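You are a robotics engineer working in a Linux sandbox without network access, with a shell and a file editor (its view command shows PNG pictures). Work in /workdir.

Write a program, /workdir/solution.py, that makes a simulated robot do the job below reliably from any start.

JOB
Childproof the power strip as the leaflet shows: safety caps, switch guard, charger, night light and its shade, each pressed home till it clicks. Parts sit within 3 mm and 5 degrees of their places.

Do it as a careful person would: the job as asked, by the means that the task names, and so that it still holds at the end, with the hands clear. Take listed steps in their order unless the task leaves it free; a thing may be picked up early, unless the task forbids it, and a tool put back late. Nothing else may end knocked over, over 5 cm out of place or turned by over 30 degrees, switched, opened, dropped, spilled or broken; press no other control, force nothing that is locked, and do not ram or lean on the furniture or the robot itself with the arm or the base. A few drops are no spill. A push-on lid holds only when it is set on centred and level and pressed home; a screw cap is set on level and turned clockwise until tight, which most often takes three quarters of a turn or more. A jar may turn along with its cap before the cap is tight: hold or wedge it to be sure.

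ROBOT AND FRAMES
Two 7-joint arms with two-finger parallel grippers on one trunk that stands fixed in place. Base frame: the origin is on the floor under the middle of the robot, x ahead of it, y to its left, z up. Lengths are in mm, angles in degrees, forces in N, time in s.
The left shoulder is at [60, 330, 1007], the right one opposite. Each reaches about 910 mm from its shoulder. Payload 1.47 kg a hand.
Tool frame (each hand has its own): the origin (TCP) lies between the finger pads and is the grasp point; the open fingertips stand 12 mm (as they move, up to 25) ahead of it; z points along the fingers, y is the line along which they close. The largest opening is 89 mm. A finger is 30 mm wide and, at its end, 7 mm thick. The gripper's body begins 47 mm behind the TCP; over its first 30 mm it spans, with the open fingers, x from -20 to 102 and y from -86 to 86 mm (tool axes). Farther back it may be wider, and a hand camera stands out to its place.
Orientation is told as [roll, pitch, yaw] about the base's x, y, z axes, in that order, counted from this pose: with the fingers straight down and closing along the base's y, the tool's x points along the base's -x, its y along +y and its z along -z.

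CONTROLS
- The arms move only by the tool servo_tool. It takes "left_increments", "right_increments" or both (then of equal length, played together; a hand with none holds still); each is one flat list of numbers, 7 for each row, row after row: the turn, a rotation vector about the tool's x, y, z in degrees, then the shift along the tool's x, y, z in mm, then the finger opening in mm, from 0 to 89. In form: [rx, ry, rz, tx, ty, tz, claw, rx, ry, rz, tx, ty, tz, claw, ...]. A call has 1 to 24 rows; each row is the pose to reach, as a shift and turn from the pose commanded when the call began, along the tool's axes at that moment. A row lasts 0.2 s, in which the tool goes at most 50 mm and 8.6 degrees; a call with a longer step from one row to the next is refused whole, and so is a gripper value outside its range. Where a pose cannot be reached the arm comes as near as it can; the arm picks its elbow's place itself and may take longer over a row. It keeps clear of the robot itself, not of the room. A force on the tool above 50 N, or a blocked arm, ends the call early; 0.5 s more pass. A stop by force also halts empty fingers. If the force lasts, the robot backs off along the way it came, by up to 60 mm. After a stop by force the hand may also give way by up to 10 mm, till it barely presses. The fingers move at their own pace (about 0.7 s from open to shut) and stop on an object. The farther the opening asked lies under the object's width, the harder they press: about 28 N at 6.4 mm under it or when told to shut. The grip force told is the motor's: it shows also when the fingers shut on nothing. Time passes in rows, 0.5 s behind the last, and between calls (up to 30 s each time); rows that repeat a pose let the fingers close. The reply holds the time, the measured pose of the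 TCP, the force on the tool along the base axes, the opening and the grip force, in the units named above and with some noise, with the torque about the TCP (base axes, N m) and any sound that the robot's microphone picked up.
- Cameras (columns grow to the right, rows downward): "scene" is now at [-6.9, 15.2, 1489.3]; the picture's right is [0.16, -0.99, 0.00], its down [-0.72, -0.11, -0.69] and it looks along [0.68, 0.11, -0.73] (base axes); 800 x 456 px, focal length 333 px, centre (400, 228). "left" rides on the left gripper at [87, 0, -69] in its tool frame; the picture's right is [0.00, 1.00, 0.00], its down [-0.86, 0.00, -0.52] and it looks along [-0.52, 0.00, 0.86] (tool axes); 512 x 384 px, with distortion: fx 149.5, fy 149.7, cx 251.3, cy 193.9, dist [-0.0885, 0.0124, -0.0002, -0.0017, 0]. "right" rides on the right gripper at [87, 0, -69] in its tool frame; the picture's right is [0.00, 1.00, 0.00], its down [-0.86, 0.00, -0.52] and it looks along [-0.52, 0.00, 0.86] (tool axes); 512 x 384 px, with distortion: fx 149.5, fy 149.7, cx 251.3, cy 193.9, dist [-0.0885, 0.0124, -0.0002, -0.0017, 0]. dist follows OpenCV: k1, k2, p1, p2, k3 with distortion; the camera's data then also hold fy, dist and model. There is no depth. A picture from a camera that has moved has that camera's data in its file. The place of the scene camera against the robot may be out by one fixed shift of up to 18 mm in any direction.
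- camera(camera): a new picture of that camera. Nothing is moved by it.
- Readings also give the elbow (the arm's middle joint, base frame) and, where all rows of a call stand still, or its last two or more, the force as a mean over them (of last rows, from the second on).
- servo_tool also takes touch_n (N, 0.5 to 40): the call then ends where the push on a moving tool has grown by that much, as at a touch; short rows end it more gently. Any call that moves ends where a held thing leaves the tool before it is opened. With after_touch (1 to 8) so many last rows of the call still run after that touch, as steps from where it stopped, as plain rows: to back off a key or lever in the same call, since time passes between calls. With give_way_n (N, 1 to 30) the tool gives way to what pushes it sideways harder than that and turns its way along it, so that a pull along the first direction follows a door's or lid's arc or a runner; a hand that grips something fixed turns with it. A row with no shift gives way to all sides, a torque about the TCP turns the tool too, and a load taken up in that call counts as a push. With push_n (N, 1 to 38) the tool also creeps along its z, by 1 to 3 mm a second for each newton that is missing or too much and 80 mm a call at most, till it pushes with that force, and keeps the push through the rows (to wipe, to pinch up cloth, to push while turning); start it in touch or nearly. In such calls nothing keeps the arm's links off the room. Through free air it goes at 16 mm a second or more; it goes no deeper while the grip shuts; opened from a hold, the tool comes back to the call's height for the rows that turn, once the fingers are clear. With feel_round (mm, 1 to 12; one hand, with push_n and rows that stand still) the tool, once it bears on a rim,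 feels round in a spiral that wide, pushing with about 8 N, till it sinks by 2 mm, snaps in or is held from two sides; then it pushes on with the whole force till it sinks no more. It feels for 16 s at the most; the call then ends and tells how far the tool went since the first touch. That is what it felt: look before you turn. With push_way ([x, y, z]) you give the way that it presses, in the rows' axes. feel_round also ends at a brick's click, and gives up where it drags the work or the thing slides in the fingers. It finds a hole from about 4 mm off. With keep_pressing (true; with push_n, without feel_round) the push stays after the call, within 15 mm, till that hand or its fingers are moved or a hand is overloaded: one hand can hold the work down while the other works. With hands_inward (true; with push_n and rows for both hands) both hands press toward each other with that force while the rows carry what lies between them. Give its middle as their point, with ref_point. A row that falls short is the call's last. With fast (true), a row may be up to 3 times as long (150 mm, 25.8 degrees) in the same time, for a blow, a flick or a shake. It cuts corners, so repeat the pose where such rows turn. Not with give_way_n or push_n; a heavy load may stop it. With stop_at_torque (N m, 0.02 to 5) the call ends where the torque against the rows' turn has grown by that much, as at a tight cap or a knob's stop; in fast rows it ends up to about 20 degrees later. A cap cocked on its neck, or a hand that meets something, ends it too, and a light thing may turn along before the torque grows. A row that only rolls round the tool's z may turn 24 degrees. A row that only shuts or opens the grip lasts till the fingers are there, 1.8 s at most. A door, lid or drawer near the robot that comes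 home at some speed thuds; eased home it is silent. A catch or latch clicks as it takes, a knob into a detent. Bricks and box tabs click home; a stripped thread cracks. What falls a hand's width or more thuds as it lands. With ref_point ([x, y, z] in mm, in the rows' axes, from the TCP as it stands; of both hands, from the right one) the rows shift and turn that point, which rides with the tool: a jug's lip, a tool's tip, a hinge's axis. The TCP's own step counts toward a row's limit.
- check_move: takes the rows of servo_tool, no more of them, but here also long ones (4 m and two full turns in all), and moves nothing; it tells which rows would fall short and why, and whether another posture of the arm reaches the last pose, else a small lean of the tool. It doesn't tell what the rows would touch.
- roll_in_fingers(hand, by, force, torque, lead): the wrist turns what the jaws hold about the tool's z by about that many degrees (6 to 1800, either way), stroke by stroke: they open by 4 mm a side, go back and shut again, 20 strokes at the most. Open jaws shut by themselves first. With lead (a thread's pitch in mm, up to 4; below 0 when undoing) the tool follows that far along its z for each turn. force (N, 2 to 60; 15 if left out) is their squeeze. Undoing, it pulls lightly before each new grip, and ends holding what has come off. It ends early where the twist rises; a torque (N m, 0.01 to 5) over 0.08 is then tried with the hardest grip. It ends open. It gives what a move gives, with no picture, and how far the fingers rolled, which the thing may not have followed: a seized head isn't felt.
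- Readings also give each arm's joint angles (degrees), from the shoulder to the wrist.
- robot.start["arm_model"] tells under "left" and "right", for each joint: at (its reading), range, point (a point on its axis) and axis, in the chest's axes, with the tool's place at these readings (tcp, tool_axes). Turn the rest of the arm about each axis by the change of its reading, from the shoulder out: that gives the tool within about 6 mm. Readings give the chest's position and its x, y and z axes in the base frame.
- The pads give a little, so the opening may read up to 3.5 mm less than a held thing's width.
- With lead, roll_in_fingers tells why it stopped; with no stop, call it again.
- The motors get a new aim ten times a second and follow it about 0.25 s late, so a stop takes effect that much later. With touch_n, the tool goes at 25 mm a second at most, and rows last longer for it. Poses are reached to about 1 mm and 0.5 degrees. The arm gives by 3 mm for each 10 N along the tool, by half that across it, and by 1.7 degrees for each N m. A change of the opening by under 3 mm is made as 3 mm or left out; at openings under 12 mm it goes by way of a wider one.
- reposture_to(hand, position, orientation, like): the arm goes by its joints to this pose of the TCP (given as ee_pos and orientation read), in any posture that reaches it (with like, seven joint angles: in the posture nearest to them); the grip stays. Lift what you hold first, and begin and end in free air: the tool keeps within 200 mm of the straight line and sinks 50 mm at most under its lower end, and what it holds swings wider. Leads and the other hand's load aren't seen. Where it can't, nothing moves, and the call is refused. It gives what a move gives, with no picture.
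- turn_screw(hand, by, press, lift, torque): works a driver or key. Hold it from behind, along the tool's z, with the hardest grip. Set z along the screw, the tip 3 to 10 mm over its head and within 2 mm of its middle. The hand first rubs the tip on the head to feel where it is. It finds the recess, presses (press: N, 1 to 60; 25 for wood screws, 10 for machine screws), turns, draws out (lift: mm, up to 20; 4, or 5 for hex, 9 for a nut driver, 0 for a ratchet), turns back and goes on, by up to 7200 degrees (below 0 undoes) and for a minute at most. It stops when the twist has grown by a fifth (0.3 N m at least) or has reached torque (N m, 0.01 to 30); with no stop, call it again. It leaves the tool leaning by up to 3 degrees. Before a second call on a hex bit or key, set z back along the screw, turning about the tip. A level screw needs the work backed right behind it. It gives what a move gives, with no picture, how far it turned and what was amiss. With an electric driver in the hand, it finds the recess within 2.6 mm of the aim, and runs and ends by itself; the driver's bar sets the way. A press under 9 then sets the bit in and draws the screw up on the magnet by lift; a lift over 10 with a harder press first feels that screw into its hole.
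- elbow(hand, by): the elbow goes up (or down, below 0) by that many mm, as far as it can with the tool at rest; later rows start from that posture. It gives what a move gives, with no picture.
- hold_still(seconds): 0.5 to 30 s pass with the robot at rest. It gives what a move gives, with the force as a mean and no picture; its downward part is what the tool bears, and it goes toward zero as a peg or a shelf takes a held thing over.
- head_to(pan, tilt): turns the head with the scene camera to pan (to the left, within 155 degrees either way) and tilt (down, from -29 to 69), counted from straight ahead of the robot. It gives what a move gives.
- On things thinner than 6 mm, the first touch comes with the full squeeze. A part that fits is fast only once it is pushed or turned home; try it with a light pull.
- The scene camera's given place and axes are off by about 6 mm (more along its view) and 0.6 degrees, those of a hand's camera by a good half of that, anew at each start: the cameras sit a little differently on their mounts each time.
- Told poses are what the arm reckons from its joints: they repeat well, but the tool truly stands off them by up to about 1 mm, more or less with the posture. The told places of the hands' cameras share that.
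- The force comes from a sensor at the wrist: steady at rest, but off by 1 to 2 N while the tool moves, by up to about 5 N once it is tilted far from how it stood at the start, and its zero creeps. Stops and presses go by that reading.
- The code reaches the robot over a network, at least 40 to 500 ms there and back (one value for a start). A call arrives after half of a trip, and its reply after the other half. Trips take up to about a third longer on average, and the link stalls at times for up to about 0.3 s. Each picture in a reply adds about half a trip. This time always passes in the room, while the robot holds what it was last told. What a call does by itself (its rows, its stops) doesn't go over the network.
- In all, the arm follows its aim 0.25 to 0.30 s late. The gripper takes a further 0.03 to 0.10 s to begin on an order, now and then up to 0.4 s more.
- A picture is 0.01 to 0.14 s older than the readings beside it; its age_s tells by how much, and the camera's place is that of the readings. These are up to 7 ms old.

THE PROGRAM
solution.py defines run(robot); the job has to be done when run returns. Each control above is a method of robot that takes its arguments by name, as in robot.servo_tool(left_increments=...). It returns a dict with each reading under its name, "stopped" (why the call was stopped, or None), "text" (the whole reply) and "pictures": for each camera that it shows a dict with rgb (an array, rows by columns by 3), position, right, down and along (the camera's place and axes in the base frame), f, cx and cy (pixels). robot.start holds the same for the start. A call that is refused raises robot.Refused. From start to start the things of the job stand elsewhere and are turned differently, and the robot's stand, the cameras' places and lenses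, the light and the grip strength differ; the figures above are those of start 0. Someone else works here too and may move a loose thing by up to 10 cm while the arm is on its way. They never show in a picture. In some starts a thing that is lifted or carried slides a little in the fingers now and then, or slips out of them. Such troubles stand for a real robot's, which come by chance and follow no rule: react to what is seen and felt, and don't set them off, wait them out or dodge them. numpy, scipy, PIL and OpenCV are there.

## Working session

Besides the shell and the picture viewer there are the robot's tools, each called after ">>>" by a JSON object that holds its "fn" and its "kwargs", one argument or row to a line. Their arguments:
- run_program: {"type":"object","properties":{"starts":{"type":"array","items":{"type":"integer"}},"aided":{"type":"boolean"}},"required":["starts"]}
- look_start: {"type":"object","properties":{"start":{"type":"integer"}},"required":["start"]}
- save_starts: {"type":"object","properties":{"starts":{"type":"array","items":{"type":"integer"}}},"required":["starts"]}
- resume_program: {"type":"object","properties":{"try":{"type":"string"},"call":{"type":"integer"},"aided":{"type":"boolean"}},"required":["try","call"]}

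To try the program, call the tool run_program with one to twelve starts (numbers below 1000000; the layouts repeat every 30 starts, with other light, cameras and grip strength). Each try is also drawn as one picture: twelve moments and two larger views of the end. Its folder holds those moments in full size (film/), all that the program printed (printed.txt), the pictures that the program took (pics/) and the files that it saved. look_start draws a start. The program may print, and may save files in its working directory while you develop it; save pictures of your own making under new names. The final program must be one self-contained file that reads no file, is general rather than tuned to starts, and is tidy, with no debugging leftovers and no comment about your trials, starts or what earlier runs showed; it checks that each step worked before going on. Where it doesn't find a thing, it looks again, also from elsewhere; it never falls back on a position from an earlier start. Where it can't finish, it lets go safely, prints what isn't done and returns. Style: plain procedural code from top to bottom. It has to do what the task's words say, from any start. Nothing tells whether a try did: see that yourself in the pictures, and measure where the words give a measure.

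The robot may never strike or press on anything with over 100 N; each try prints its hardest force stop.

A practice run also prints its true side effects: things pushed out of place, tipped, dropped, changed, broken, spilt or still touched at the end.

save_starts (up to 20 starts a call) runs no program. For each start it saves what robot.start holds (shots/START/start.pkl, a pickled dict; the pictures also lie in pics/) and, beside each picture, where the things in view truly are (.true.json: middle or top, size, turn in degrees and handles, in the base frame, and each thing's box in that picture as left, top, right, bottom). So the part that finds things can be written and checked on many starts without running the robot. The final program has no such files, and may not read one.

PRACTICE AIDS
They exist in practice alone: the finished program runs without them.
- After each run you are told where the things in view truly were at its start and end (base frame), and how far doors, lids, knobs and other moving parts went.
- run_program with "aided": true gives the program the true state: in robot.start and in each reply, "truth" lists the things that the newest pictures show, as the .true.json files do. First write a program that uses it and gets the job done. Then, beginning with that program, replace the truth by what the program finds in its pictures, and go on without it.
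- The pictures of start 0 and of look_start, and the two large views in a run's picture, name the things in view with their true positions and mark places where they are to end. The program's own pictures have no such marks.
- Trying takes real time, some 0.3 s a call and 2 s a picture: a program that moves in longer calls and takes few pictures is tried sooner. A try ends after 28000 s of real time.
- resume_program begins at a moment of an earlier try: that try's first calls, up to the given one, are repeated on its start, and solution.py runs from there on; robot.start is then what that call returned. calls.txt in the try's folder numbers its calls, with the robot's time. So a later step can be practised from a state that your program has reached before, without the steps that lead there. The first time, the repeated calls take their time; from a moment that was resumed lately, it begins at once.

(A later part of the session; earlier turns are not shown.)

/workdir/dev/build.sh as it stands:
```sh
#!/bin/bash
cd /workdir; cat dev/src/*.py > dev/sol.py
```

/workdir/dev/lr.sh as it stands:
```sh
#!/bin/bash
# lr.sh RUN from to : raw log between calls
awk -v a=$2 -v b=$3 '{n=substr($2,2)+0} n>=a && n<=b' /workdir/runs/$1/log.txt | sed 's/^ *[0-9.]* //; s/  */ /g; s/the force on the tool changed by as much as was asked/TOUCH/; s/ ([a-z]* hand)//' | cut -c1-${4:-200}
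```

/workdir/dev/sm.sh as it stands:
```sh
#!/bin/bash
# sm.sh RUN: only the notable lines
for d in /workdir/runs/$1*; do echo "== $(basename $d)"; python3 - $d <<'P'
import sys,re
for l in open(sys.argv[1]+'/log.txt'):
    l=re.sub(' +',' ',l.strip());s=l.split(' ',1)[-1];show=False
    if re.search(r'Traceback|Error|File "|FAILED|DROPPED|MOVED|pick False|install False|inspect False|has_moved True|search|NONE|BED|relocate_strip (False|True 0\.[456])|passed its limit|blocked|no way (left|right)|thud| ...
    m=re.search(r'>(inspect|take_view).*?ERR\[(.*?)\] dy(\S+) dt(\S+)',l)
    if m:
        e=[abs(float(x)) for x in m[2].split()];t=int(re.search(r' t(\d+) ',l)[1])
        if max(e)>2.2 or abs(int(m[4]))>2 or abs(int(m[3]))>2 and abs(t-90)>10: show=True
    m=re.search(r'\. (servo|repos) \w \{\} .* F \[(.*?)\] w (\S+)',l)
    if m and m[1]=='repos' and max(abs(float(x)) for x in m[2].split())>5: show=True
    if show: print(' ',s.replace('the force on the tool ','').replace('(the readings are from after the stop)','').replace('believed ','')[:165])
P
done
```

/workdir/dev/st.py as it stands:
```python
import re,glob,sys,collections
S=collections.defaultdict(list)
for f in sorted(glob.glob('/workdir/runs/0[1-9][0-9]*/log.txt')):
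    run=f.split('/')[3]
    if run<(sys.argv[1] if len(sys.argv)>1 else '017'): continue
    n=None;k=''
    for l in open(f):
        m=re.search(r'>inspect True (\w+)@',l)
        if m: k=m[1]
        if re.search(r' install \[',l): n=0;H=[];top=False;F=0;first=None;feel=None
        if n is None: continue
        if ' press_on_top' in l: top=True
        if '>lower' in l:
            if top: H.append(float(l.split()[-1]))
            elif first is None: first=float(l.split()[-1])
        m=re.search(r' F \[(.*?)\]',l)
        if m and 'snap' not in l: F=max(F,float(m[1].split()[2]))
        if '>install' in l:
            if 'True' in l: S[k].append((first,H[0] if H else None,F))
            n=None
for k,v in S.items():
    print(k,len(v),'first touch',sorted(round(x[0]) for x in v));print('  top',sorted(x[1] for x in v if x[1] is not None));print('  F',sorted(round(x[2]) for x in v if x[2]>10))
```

```bash
cd /workdir/dev; bash sm.sh 022 | cut -c1-150; python st.py 022
```

```text
== 022_start60
  c39 >inspect True cap@[654.6 412.7 762. ] y-86 t0 ERR[-0.4 -2.3 1. ] dy-0 dt0 q0.89 sure True views 2
  c51 >take_view held cap@[641.1 202.5 827.2] y134 t0 ERR[ 0.1 -0.5 3.2] dy-0 dt0
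  c61 >inspect True cap@[699.5 322.7 762.7] y4 t0 ERR[-0.5 -2.3 1.7] dy1 dt0 q0.80 sure True views 2
  c128 >inspect True cap@[855.5 -10.5 753.4] y-31 t55 ERR[-1.5 -3.5 1.4] dy-1 dt-0 q0.80 sure True views 2
  c128 >plan NONE
  c128 >plan_shunt BED right cost 5.1 lean 45>45 w36 to [ 613.9 -332.3 755. ]
  c187 >inspect True guard@[ 813. -182.3 775.8] y101 t0 ERR[-2. -2.3 0.8] dy-1 dt0 q0.75 sure True views 2
  c216 >inspect True charger@[ 845.9 -248.7 762.6] y-68 t92 ERR[-1.1 0.3 1.6] dy21 dt2 q0.84 sure False views 4
  c216 >plan NONE
  c216 >plan_shunt BED right cost 1.9 lean 21>21 w64 to [ 631. -330.2 762.1]
  c250 >take_view held charger@[ 699.9 -176.2 827.5] y150 t0 ERR[-2.1 0.8 5.5] dy-0 dt-2
  c294 >take_view held light@[668.7 74.9 841.7] y133 t0 ERR[-2.3 -2.1 2.7] dy-1 dt0
  c304 >inspect True shade@[814.1 317. 783.6] y1 t0 ERR[-0.9 -3. 1.6] dy0 dt0 q0.91 sure True views 2
  c315 >take_view held shade@[666.7 74. 864.8] y-47 t0 ERR[-2.3 -1. 1.8] dy0 dt0
== 022_start64
  c113 >take_view held cap@[669.4 75.6 827.3] y-159 t0 ERR[-1.6 -0.4 0.3] dy-1 dt-5
  c122 >install False
  c127 finish FINISH
== 022_start66
  c117 . repos l {} [544.3, 62.5, 838.0] [26.7, 10.2, -130.3] F [-0.9 0.6 5.3] w 33.9
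  c118 . repos l {} [564.2, 47.9, 829.7] [17.0, 0.0, -113.6] F [-8.7 3.9 11.2] w 33.9
  c121 >take_view held cap@[617.7 96.9 826.1] y-160 t0 ERR[-0.3 -0.1 -2.9] dy-1 dt-3
== 022_start67
  c114 >take_view held cap@[649.6 57.9 827.1] y-91 t0 ERR[-0.4 1.9 2.1] dy-0 dt-5
  c120 >install False
  c122 >take_view held cap@[ 568. -214.9 811.4] y-158 t0 ERR[1. 1.1 1.4] dy0 dt-5
  c141 >take_view held cap@[649.3 57.1 827. ] y-92 t0 ERR[0.3 0.1 3. ] dy0 dt-1
  c178 >plan NONE
  c178 >plan_shunt BED right cost -1.8 lean 15>15 w40 to [ 559.4 -478. 759. ]
== 022_start68
  c69 >take_view held cap@[625.8 -11.8 826.3] y-90 t0 ERR[-1.2 2.2 5.3] dy-0 dt0
  c91 >take_view held cap@[626. 45.2 827. ] y-90 t0 ERR[1. 0.2 4. ] dy0 dt0
  c120 >take_view held cap@[693.8 43.9 827.3] y-90 t0 ERR[-2.2 0.9 1.3] dy1 dt-3
  c141 >take_view held guard@[658.4 157.4 831.4] y90 t0 ERR[-0.6 0.4 4.4] dy0 dt-1
  c171 >still_held DROPPED
  c171 >pick False charger@[ 682.2 -129.7 796.5] y0 t0 ERR[-0.8 0.3 19.5] dy82 dt0 w 28.1
== 022_start70
  c124 >take_view held cap@[616. 69.4 827. ] y180 t0 ERR[0. 0.4 3. ] dy-0 dt-1
  c224 >take_view held charger@[503.2 1.5 843.5] y180 t0 ERR[ 0.2 -0.5 2.5] dy-0 dt0
== 022_start72
  c46 >swing no way left [625.3 -14.5 858.1]
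  c46 >travel FAILED left [625.3 -14.5 813.1] at [631.5 54.7 862.1]
  c48 >still_held DROPPED
  c48 >install False
  c169 >pick False guard@[ 718.4 -295.3 775.8] y99 t0 ERR[-1.6 1.7 0.8] dy-0 dt0 w 27.9
  c188 >take_view held guard@[573.1 23.9 830.2] y175 t0 ERR[-0.9 -0.1 3.2] dy0 dt0
== 022_start73
  c130 >plan NONE
  c130 >plan_shunt BED left cost -1.0 lean 15>15 w36 to [517.6 654.9 754.7]
== 022_start85
  c75 >plan NONE
  c75 >plan_shunt BED left cost 0.1 lean 0>0 w36 to [566.6 232.2 754.7]
  c113 >take_view held cap@[676.3 89. 827.5] y-90 t0 ERR[1.3 3. 0.5] dy0 dt-1
  c239 >plan NONE
  c239 >plan_shunt BED left cost -0.5 lean 30>30 w44 to [573.3 164.1 761. ]
  c277 >take_view held light@[604.6 466.9 825.4] y150 t0 ERR[-1.4 2.9 -0.6] dy0 dt0
== 022_start88
  c81 >take_view held cap@[644.3 31.1 827.1] y-174 t0 ERR[1.3 1.1 3.1] dy1 dt-1
  c99 >pick False cap@[ 539.3 -100.1 756.9] y180 t67 ERR[1.3 0.9 1.9] dy-2 dt0 w 50.1
  c128 >plan NONE
  c128 >plan_shunt BED left cost 0.7 lean 0>0 w36 to [518.2 547.9 754.7]
cap 39 first touch [12, 12, 12, 12, 12, 12, 12, 12, 12, 13, 13, 13, 13, 13, 13, 13, 13, 13, 13, 13, 14, 14, 14, 14, 14, 14, 14, 15, 16, 16, 16, 16, 18, 19, 19, 19, 20, 21, 21]
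  top [3.5, 3.7, 5.7, 6.2, 9.4]
  F [19, 23, 23, 27, 27]
guard 10 first touch [2, 2, 2, 2, 3, 5, 8, 9, 9, 12]
  top [2.9, 2.9, 3.0]
  F [13, 15, 16, 16, 16, 18, 19, 24, 25]
charger 10 first touch [11, 12, 12, 12, 12, 12, 13, 14, 19, 20]
  top []
  F []
light 10 first touch [11, 11, 12, 12, 12, 12, 13, 13, 13, 16]
  top []
  F []
shade 10 first touch [2, 2, 3, 3, 3, 3, 3, 4, 6, 7]
  top [0.9, 2.7, 3.0, 3.4]
  F [14, 15, 17, 18, 18, 20, 22, 22, 22]
```

View /workdir/runs/022_start85/film.png

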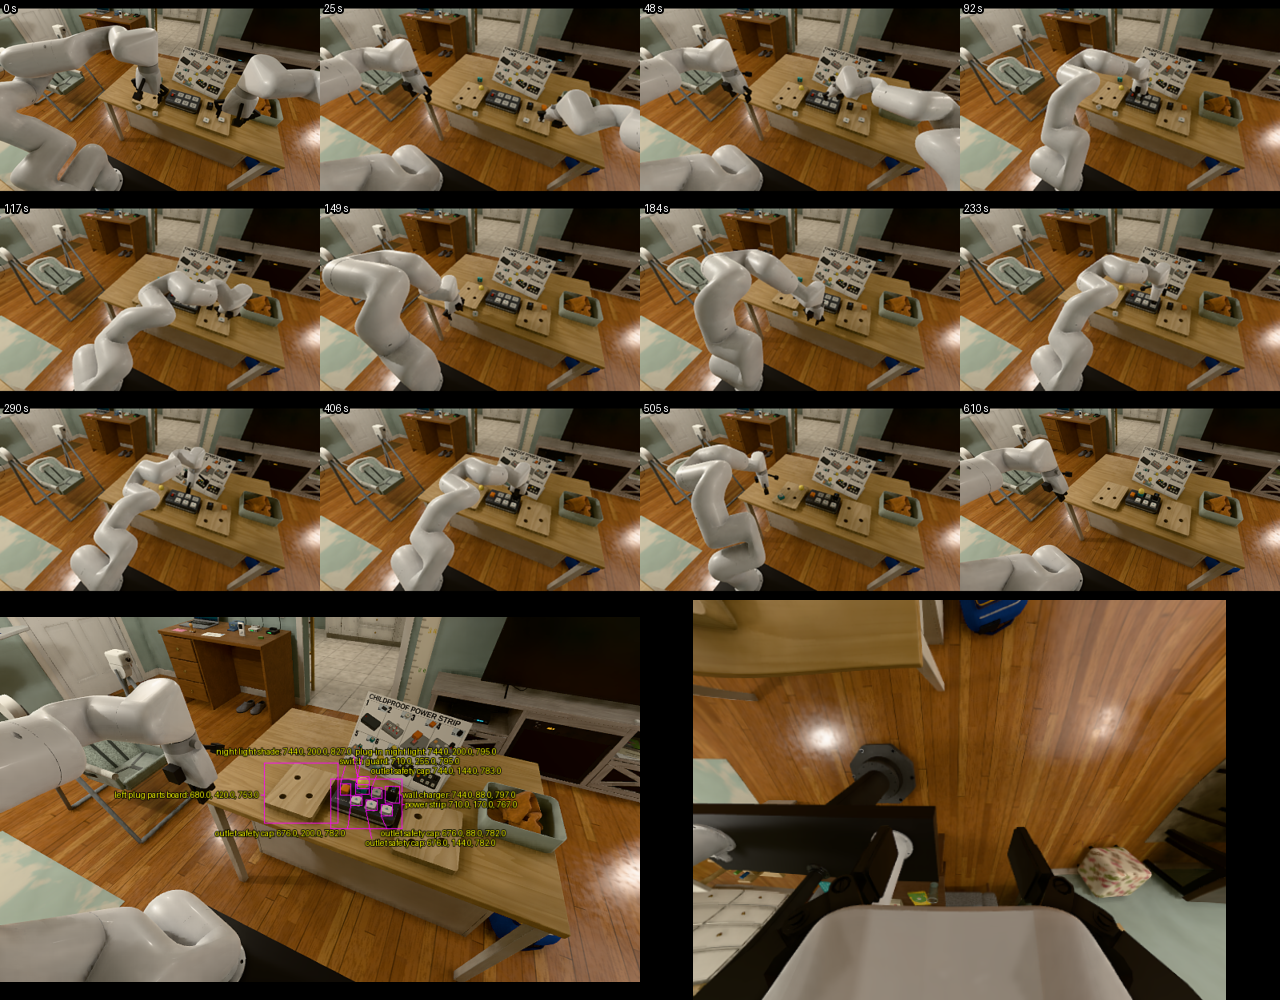

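```bash
cd /workdir/dev && bash lr.sh 022_start66 104 124 170; sed -n '108,121p' ../runs/022_start66/calls.txt; echo; bash lr.sh 022_start85 52 72 200 | grep -v recog; echo; bash lr.sh 022_start72 163 170 200; echo; bash lr.sh 022_start88 91 100 220
```

```text
c107 >has_moved False like 0.98 share 0.99
c109 . servo l {'touch_n': 4} [440.9, 216.5, 769.8] [0.0, 55.0, 175.8] F [-0.2 -0.3 0.1] w 49.9 
c109 >lower -0.6
c112 >pick True cap@[466.4 214.8 752.6] y86 t55 ERR[ 0.4 -0.2 0.6] dy-1 dt-0 w 33.9
c112 install [-30. -34. 0.]
c114 REFUSED reposture_to it found no way there; nothing moved
c117 . repos l {} [544.3, 62.5, 838.0] [26.7, 10.2, -130.3] F [-0.9 0.6 5.3] w 33.9 
c118 . repos l {} [564.2, 47.9, 829.7] [17.0, 0.0, -113.6] F [-8.7 3.9 11.2] w 33.9 
c121 >take_view held cap@[617.7 96.9 826.1] y-160 t0 ERR[-0.3 -0.1 -2.9] dy-1 dt-3
c121 >relocate_strip True 0.98 strip [601.6 54.5 786.4] y-160.0 true [602.0, 55.0] -160.0
c123 . servo l {'touch_n': 4} [619.2, 97.1, 824.4] [0.5, -0.2, -69.9] F [ 3.2 -0.4 -1.5] w 34.3 15: TOUCH 
c123 >lower 12.6
c124 . servo l {'push_n': 30, 'feel_round': 4} [618.0, 96.2, 815.5] [-0.1, 1.2, -70.1] F [ 0.2 -0.3 1.8] w 33.9 15: it sank and bears again, or is held from two sides [[-
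108 199.7 s servo_tool
109 202.6 s servo_tool
110 203.7 s servo_tool
111 206.0 s servo_tool
112 207.1 s servo_tool
113 208.2 s servo_tool
114 209.9 s reposture_to
115 211.2 s reposture_to
116 212.6 s reposture_to
117 214.0 s reposture_to
118 215.3 s reposture_to
119 216.7 s reposture_to
120 216.8 s camera
121 217.9 s servo_tool

c53 >inspect True cap@[ 642. -109. 761.2] y-178 t0 ERR[-1. 2. 0.2] dy0 dt0 q0.82 sure True views 2
c53 >plan GOAL left cost 3.8 lean 15>15 w36 to [676. 145.1 786.4]
c53 pick 
c57 >has_moved False like 0.94 share 0.78
c59 . servo l {'touch_n': 4} [639.7, -109.2, 795.4] [-0.1, 15.0, -177.6] F [-0.3 0.1 0.1] w 52.0 
c59 >lower 0.3
c62 >pick True cap@[ 642.1 -109.1 761.2] y-178 t0 ERR[-0.9 1.9 0.2] dy0 dt0 w 36.0
c62 install [ 26. -34. 0.]
c65 >take_view held cap@[676. 145.1 827.5] y-90 t0 ERR[1. 0.1 0.5] dy0 dt0
c65 >relocate_strip True 0.96 strip [709.8 171.3 786.4] y-89.7 true [710.0, 170.0] -90.0
c67 . servo l {'touch_n': 4} [676.1, 142.0, 827.1] [0.0, 14.8, -90.0] F [ 0.5 -0.3 -0.3] w 36.0 16: TOUCH 
c67 >lower 12.0
c68 . servo l {'push_n': 30, 'feel_round': 4} [676.9, 141.5, 815.1] [-1.2, 15.6, -90.4] F [ 0.7 -0.5 -0.7] w 36.0 snap 15: it sank and bears again, or is held from two sides [[0.5, -0.4, -11.3]] 
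c70 >install True
c70 inspect cap

c164 >has_moved False like 0.97 share 0.78
c166 . servo r {'touch_n': 4} [718.2, -295.5, 793.9] [0.1, 0.0, -171.4] F [-0.1 -0.2 -0.4] w 45.6 
c166 >lower 0.2
c169 >pick False guard@[ 718.4 -295.3 775.8] y99 t0 ERR[-1.6 1.7 0.8] dy-0 dt0 w 27.9
c169 inspect guard

c91 >recognise n2 q0.66 lead 251 cap@[ 539.4 -100. 756.9] y180 t67 ERR[1.4 1. 1.9] dy-2 dt0
c91 >inspect True cap@[ 539.4 -100. 756.9] y180 t67 ERR[1.4 1. 1.9] dy-2 dt0 q0.66 sure True views 2
c91 >plan GOAL left cost 4.8 lean 52>15 w34 to [636.6 99.3 786.4]
c91 pick 
c96 >has_moved False like 0.77 share 0.46
c98 . servo l {'touch_n': 4} [539.9, -69.5, 778.8] [0.0, 51.7, 89.9] F [-0.4 0. 1.3] w 50.1 11: TOUCH 
c98 >lower 6.5
c99 >pick False cap@[ 539.3 -100.1 756.9] y180 t67 ERR[1.3 0.9 1.9] dy-2 dt0 w 50.1
c99 inspect cap
```

```bash
cd /workdir/dev && bash lr.sh 022_start64 111 142 170; grep -n 'install \[' ../runs/022_start85/log.txt | head -4; grep -h 'snap' ../runs/022_start85/log.txt | sed 's/  */ /g' | cut -c1-160
```

```text
c113 >take_view held cap@[669.4 75.6 827.3] y-159 t0 ERR[-1.6 -0.4 0.3] dy-1 dt-5
c113 >relocate_strip True 0.95 strip [681.2 117. 786.4] y-158.4 true [681.0, 117.0] -158.0
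c115 . servo l {'touch_n': 4} [655.5, 70.0, 832.6] [0.1, 0.0, -158.4] F [-0.4 0.1 0.7] w 36.0 12: TOUCH 
c115 >lower 20.6
c116 . servo l {'push_n': 30, 'feel_round': 4} [652.8, 68.8, 822.9] [-0.2, 0.7, -157.9] F [-0.5 0.9 1.2] w 36.0 15: it sank and bears again, or is held from two sides [[-
c118 press_on_top 
c121 . servo l {'touch_n': 4} [669.9, 74.9, 833.0] [-0.5, 1.1, -157.7] F [-0.3 0.4 0.3] w 0.0 17: TOUCH 
c121 >lower 13.0
c122 >press_on_top 11.0
c122 >install False
c122 inspect cap
c125 >recognise n1 q0.27 lead 165 cap@[668.7 78.9 791. ] y-148 t12 ERR[-0.3 2.9 -2. ] dy10 dt11
c127 >recognise n2 q0.62 lead 325 cap@[669.3 75.6 793.3] y-157 t1 ERR[ 0.3 -0.4 0.3] dy1 dt-0
c127 >inspect True cap@[669.3 75.6 793.3] y-157 t1 ERR[ 0.3 -0.4 0.3] dy1 dt-0 q0.62 sure True views 2
c127 >plan GOAL left cost 1.9 lean 1>0 w34 to [669.5 75.8 786.4]
c127 finish FINISH
c128 press_on_top 
c131 . servo l {'touch_n': 4} [670.4, 76.2, 832.4] [0.0, 0.1, 111.7] F [-0.8 0.1 0.4] w 0.0 17: TOUCH 
c131 >lower 12.4
c133 . servo l {} [670.5, 76.2, 832.1] [-0.3, 0.2, 111.8] F [-2. 1.6 7.4] w 0.0 
c134 . servo l {} [669.7, 76.5, 829.7] [-0.4, 0.4, 111.7] F [-0.1 0.2 7. ] w 0.0 
c135 . servo l {} [669.7, 76.5, 828.4] [-0.4, 0.4, 111.8] F [-1.1 0.7 9.6] w 0.0 
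c136 . servo l {} [669.5, 76.5, 828.0] [-0.6, 0.5, 111.8] F [-0.7 1.1 12.8] w 0.0 
c137 . servo l {} [669.6, 76.6, 826.9] [-0.7, 0.8, 111.8] F [-0.2 0.6 13.6] w 0.0 
c138 . servo l {} [669.6, 76.6, 826.6] [-0.8, 0.8, 111.8] F [-1.5 1. 16.7] w 0.0 
c139 . servo l {} [669.6, 76.7, 825.7] [-0.9, 0.9, 111.8] F [-1.6 1.6 19.6] w 0.0 
c140 . servo l {} [669.5, 76.9, 821.9] [-1.0, 1.1, 111.8] F [ 1.8 -0.5 17.2] w 0.0 snap 
c142 >press_on_top -0.1
c142 inspect guard
20:  85.4 c41 install [-30. -34.   0.]
37: 124.2 c62 install [ 26. -34.   0.]
68: 197.5 c103 install [ 82. -34.   0.]
99: 265.5 c146 install [26. 34.  0.]
 92.2 c46 . servo l {'push_n': 30, 'feel_round': 4} [675.8, 201.1, 812.7] [-0.5, -0.5, -179.9] F [-4.6 0.7 3.6] w 34.0 snap 15 (left hand): it sank and bears ag
 133.2 c68 . servo l {'push_n': 30, 'feel_round': 4} [676.9, 141.5, 815.1] [-1.2, 15.6, -90.4] F [ 0.7 -0.5 -0.7] w 36.0 snap 15 (left hand): it sank and bears 
 237.9 c130 . servo l {} [675.9, 89.1, 819.5] [1.3, -0.3, -89.8] F [ 0.3 -0.1 24.6] w 0.0 snap 
 280.9 c158 . servo l {'push_n': 30, 'feel_round': 4} [744.3, 144.3, 813.8] [0.4, 0.0, 89.5] F [ 1.3 -0.2 -2.7] w 36.0 snap 15 (left hand): it sank and bears ag
 367.5 c209 . servo l {} [709.0, 256.4, 814.1] [0.0, 0.6, -179.7] F [ 2. 0.2 15.8] w 30.1 snap 
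 401.3 c231 . servo l {'push_n': 30, 'feel_round': 4} [742.6, 89.6, 827.7] [-0.3, 14.1, -179.7] F [-1. 0.5 1.1] w 38.0 snap 15 (left hand): it sank and bears ag
 536.0 c302 . servo l {'push_n': 30, 'feel_round': 4} [744.2, 201.2, 812.2] [-0.5, 0.1, -90.2] F [-0.6 0.4 0.3] w 43.9 snap 15 (left hand): it sank and bears ag
 603.7 c345 . servo l {} [742.3, 201.1, 865.5] [0.4, 2.5, -179.5] F [-1.9 0.9 24.4] w 0.0 snap 
```

```bash
cd /workdir/dev; wc -l src/*.py; cat mk.sh; cat src/00_head.py src/10_shapes.py
```

```text
   56 src/00_head.py
  105 src/10_shapes.py
  275 src/20_vision.py
  129 src/30_survey.py
  171 src/35_parts.py
  255 src/40_motion.py
  214 src/50_plan.py
  184 src/55_look.py
  146 src/60_actions.py
   90 src/70_run.py
 1625 total
#!/bin/bash
cd /workdir; bash dev/build.sh; cat dev/sol.py dev/dbg.py > solution.py; python -m pyflakes dev/sol.py 2>/dev/null; python -c "import ast;ast.parse(open('solution.py').read())"
"""Childproof the power strip: caps, switch guard, charger, night light, shade.

The hand cameras survey the table and are calibrated on the strip's outlets.
Each part is located by fitting its shape to pictures, stood upright in a
board's hole if it lies awkwardly, and then pressed home till it clicks.
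Lengths are in mm and angles in degrees; poses are 4 x 4 matrices.
"""
import functools
import itertools

import cv2
import numpy as np
from scipy.spatial import ConvexHull
from scipy.spatial.transform import Rotation

HANDS = ("left", "right")
W = {}  # what is known of the robot and the table during a run


# ---------------------------------------------------------------- geometry

def turn(x=0.0, y=0.0, z=0.0):
    T = np.eye(4)
    T[:3, :3] = cv2.Rodrigues(np.radians(np.array([x, y, z], float)))[0]
    return T


def shift(x=0.0, y=0.0, z=0.0):
    T = np.eye(4)
    T[:3, 3] = x, y, z
    return T


def nudge(v):
    return shift(*v[:3]) @ turn(*v[3:6])


def carry(T, points):
    return np.asarray(points, float) @ T[:3, :3].T + T[:3, 3]


def rotvec(T):
    return Rotation.from_matrix(T[:3, :3]).as_rotvec(degrees=True)


def tilt(T):
    return np.degrees(np.arccos(np.clip(T[2, 2], -1, 1)))


def ramp(value, zero, one):
    return np.clip((value - zero) / (one - zero), 0, 1)


inv, norm = np.linalg.inv, np.linalg.norm
DOWN = turn(y=180)  # the tool's pose at orientation [0, 0, 0]


# ------------------------------------------------------------------ shapes
# A shape is a list of convex patches: (material, points, normal). Only flat
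# marks have a normal. A part's origin is the middle of its body's underside;
# z points away from the pins and y away from the earth pin.

def outline(w, d, r, z, x=0.0, y=0.0):
    a = np.radians(np.arange(4)[:, None] * 90 + np.linspace(0, 90, 5)).ravel()
    corners = np.repeat([[1, 1], [-1, 1], [-1, -1], [1, -1]], 5, 0) * [w / 2 - r, d / 2 - r]
    return np.c_[corners + r * np.c_[np.cos(a), np.sin(a)] + [x, y], np.full(20, float(z))]


def solid(material, w, d, r, z0, z1, edge=0.0, x=0.0, y=0.0):
    rings = [(z0, 0), (z1, 0)]
    if edge:
        rings = [(z0, edge), (z0 + 0.3 * edge, 0.3 * edge), (z0 + edge, 0),
                 (z1 - edge, 0), (z1 - 0.3 * edge, 0.3 * edge), (z1, edge)]
    points = [outline(w - 2 * i, d - 2 * i, max(r - i, 0), z, x, y) for z, i in rings]
    return material, np.unique(np.vstack(points).round(3), axis=0), None


def mark(material, points, normal=(0, 0, 1)):
    return material, np.array(points, float), np.array(normal, float)


def pins(material):
    return [solid(material, 1.5, 6.3, 0, -16, 0, x=x, y=4) for x in (-6.35, 6.35)] + [
        solid(material, 4.8, 4.8, 2.4, -19.5, 0, y=-8)]


TIPPED = [(90, 0), (-90, 0), (0, 90), (0, -90)]
DOME = [(21.2, 0), (21.2, 14), (20.3, 19.5), (17.9, 24.8), (13.4, 29.2), (7, 32), (0.5, 33)]

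# size: the body that is gripped. rests: turns about x and y in which the part
# can lie on a flat top. symmetry: the turn about z that leaves it unchanged.
PARTS = {
    "cap": dict(
        colour="white", size=(34, 36, 11), pins=19.5, symmetry=360,
        shape=[solid("white", 34, 36, 7, 0, 11, 2),
               mark("arrow", [(-6.5, -4, 11), (6.5, -4, 11), (0, 8, 11)])] + pins("white"),
        rests=[(-15, 0), (-55, 0), (67, 0), (0, 57), (0, -57), (180, 0)]),
    "guard": dict(
        colour="orange", size=(30, 38, 18), pins=0, symmetry=180,
        shape=[solid("orange", 30, 38, 2.5, 0, 18, 2.3), mark("hollow", outline(23, 31, 0, 0), (0, 0, -1))],
        rests=[(0, 0), (180, 0)] + TIPPED),
    "charger": dict(
        colour="black", size=(38, 40, 42), pins=19.5, symmetry=360,
        shape=[solid("dark", 38, 40, 4, 0, 42, 3), mark("print", outline(14, 7, 0, 42, y=-11.5)),
               mark("port", outline(12, 3.5, 0, 42, y=10.5)), mark("port", outline(12, 3.5, 0, 42, y=-0.5))] + pins("pin"),
        rests=TIPPED + [(180, 0)]),
    "light": dict(
        colour="lamp", size=(42, 44, 24), pins=19.5, symmetry=360,
        shape=[solid("teal", 42, 44, 4.7, 0, 24, 4),
               mark("dot", carry(shift(0, -22, 12) @ turn(x=90), outline(5, 5, 2.5, 0)), (0, -1, 0)),
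               solid("white", 30, 30, 15, 24, 32), solid("pin", 9, 9, 4.5, 32, 39)] + pins("pin"),
        rests=TIPPED + [(-46, 0), (58, 0), (0, 48), (0, -48), (135, 0), (-135, 0), (0, 135), (0, -135), (-15, 0)]),
    "shade": dict(
        colour="yellow", size=(42, 42, 18), pins=0, symmetry=1,
        shape=[("yellow", np.vstack([outline(2 * r, 2 * r, r, z) for r, z in DOME]), None),
               mark("hollow", outline(31, 31, 15.5, 0), (0, 0, -1))],
        rests=[(angle, 0) for angle in (0, 25, 60, 90, 112, 135, 157, 180)]),
}

# The strip's, boards' and bin's origins are the middle of their tops; the
# leaflet's is the middle of its lower edge.
STRIP_HEIGHT, BOARD_HEIGHT, BIN_HEIGHT = 46.4, 26, 75
OUTLETS = [(x, y) for y in (-34, 34) for x in (-30, 26, 82)]
SWITCH = (-85, 0)
HOLES = [(-75, 45), (-30, -45), (45, 45)]
STRIP = [solid("grey", 236, 140, 14, -STRIP_HEIGHT, 0)] + [
    mark("plate", outline(42, 42, 7, 0, x, y)) for x, y in OUTLETS] + [
    solid("grey", 22, 30, 0, 0, 10, x=SWITCH[0])]
BOARD = [solid("wood", 260, 200, 12, -BOARD_HEIGHT, 0), mark("board", outline(260, 200, 12, 0))] + [
    mark("hole", outline(26.5, 26.5, 13.25, 0, x, y)) for x, y in HOLES]
BIN = [solid("neutral", 210, 230, 30, -BIN_HEIGHT, 0)]
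BIN_ROOM = [solid("neutral", 216, 236, 10, -BIN_HEIGHT, 6)]
LEAFLET = [solid("neutral", 190 - x, 430, 0, 0, min(12 + 1.9 * x, 265), x=93 + x / 2) for x in range(0, 141, 4)]
CAMERA = np.array([87.0, 0, -69])


def tip_reach(opening):
    """How far the fingertips stand ahead of the TCP."""
    return np.interp(opening, [0, 20, 30, 40, 50, 60, 70, 80, 89], [24.6, 25.3, 24.9, 24, 22.9, 21, 18.7, 15.5, 12.4])


def gripper_boxes(opening):
    """The gripper as boxes in the tool frame: (x range, y range, z range)."""
    tip, y = tip_reach(opening), opening / 2
    knuckle = np.interp(opening, [0, 55, 89], [54, 76, 87])
    boxes = [((-22, 22), (-53, 53), (-80, -47)), ((-37, 37), (-53, 53), (-190, -80)),
             ((70, 103), (-14, 14), (-100, -58))]
    for side in (-1, 1):
        for half, inner, outer, back, front in ((15, y, y + 7, 20, 0), (15, y, y + 11, 40, 20),
                                                (15, y, y + 22, 54, 40), (12, y + 4, knuckle, 95, 54)):
            boxes.append(((-half, half), sorted((side * inner, side * outer)), (tip - back, tip - front)))
    return boxes


def middle(kind, T):
    return carry(T, (0, 0, PARTS[kind]["shape"][0][1][:, 2].max() / 2))


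def lowest(kind, T):
    return min(carry(T, points)[:, 2].min() for _, points, _ in PARTS[kind]["shape"])
```

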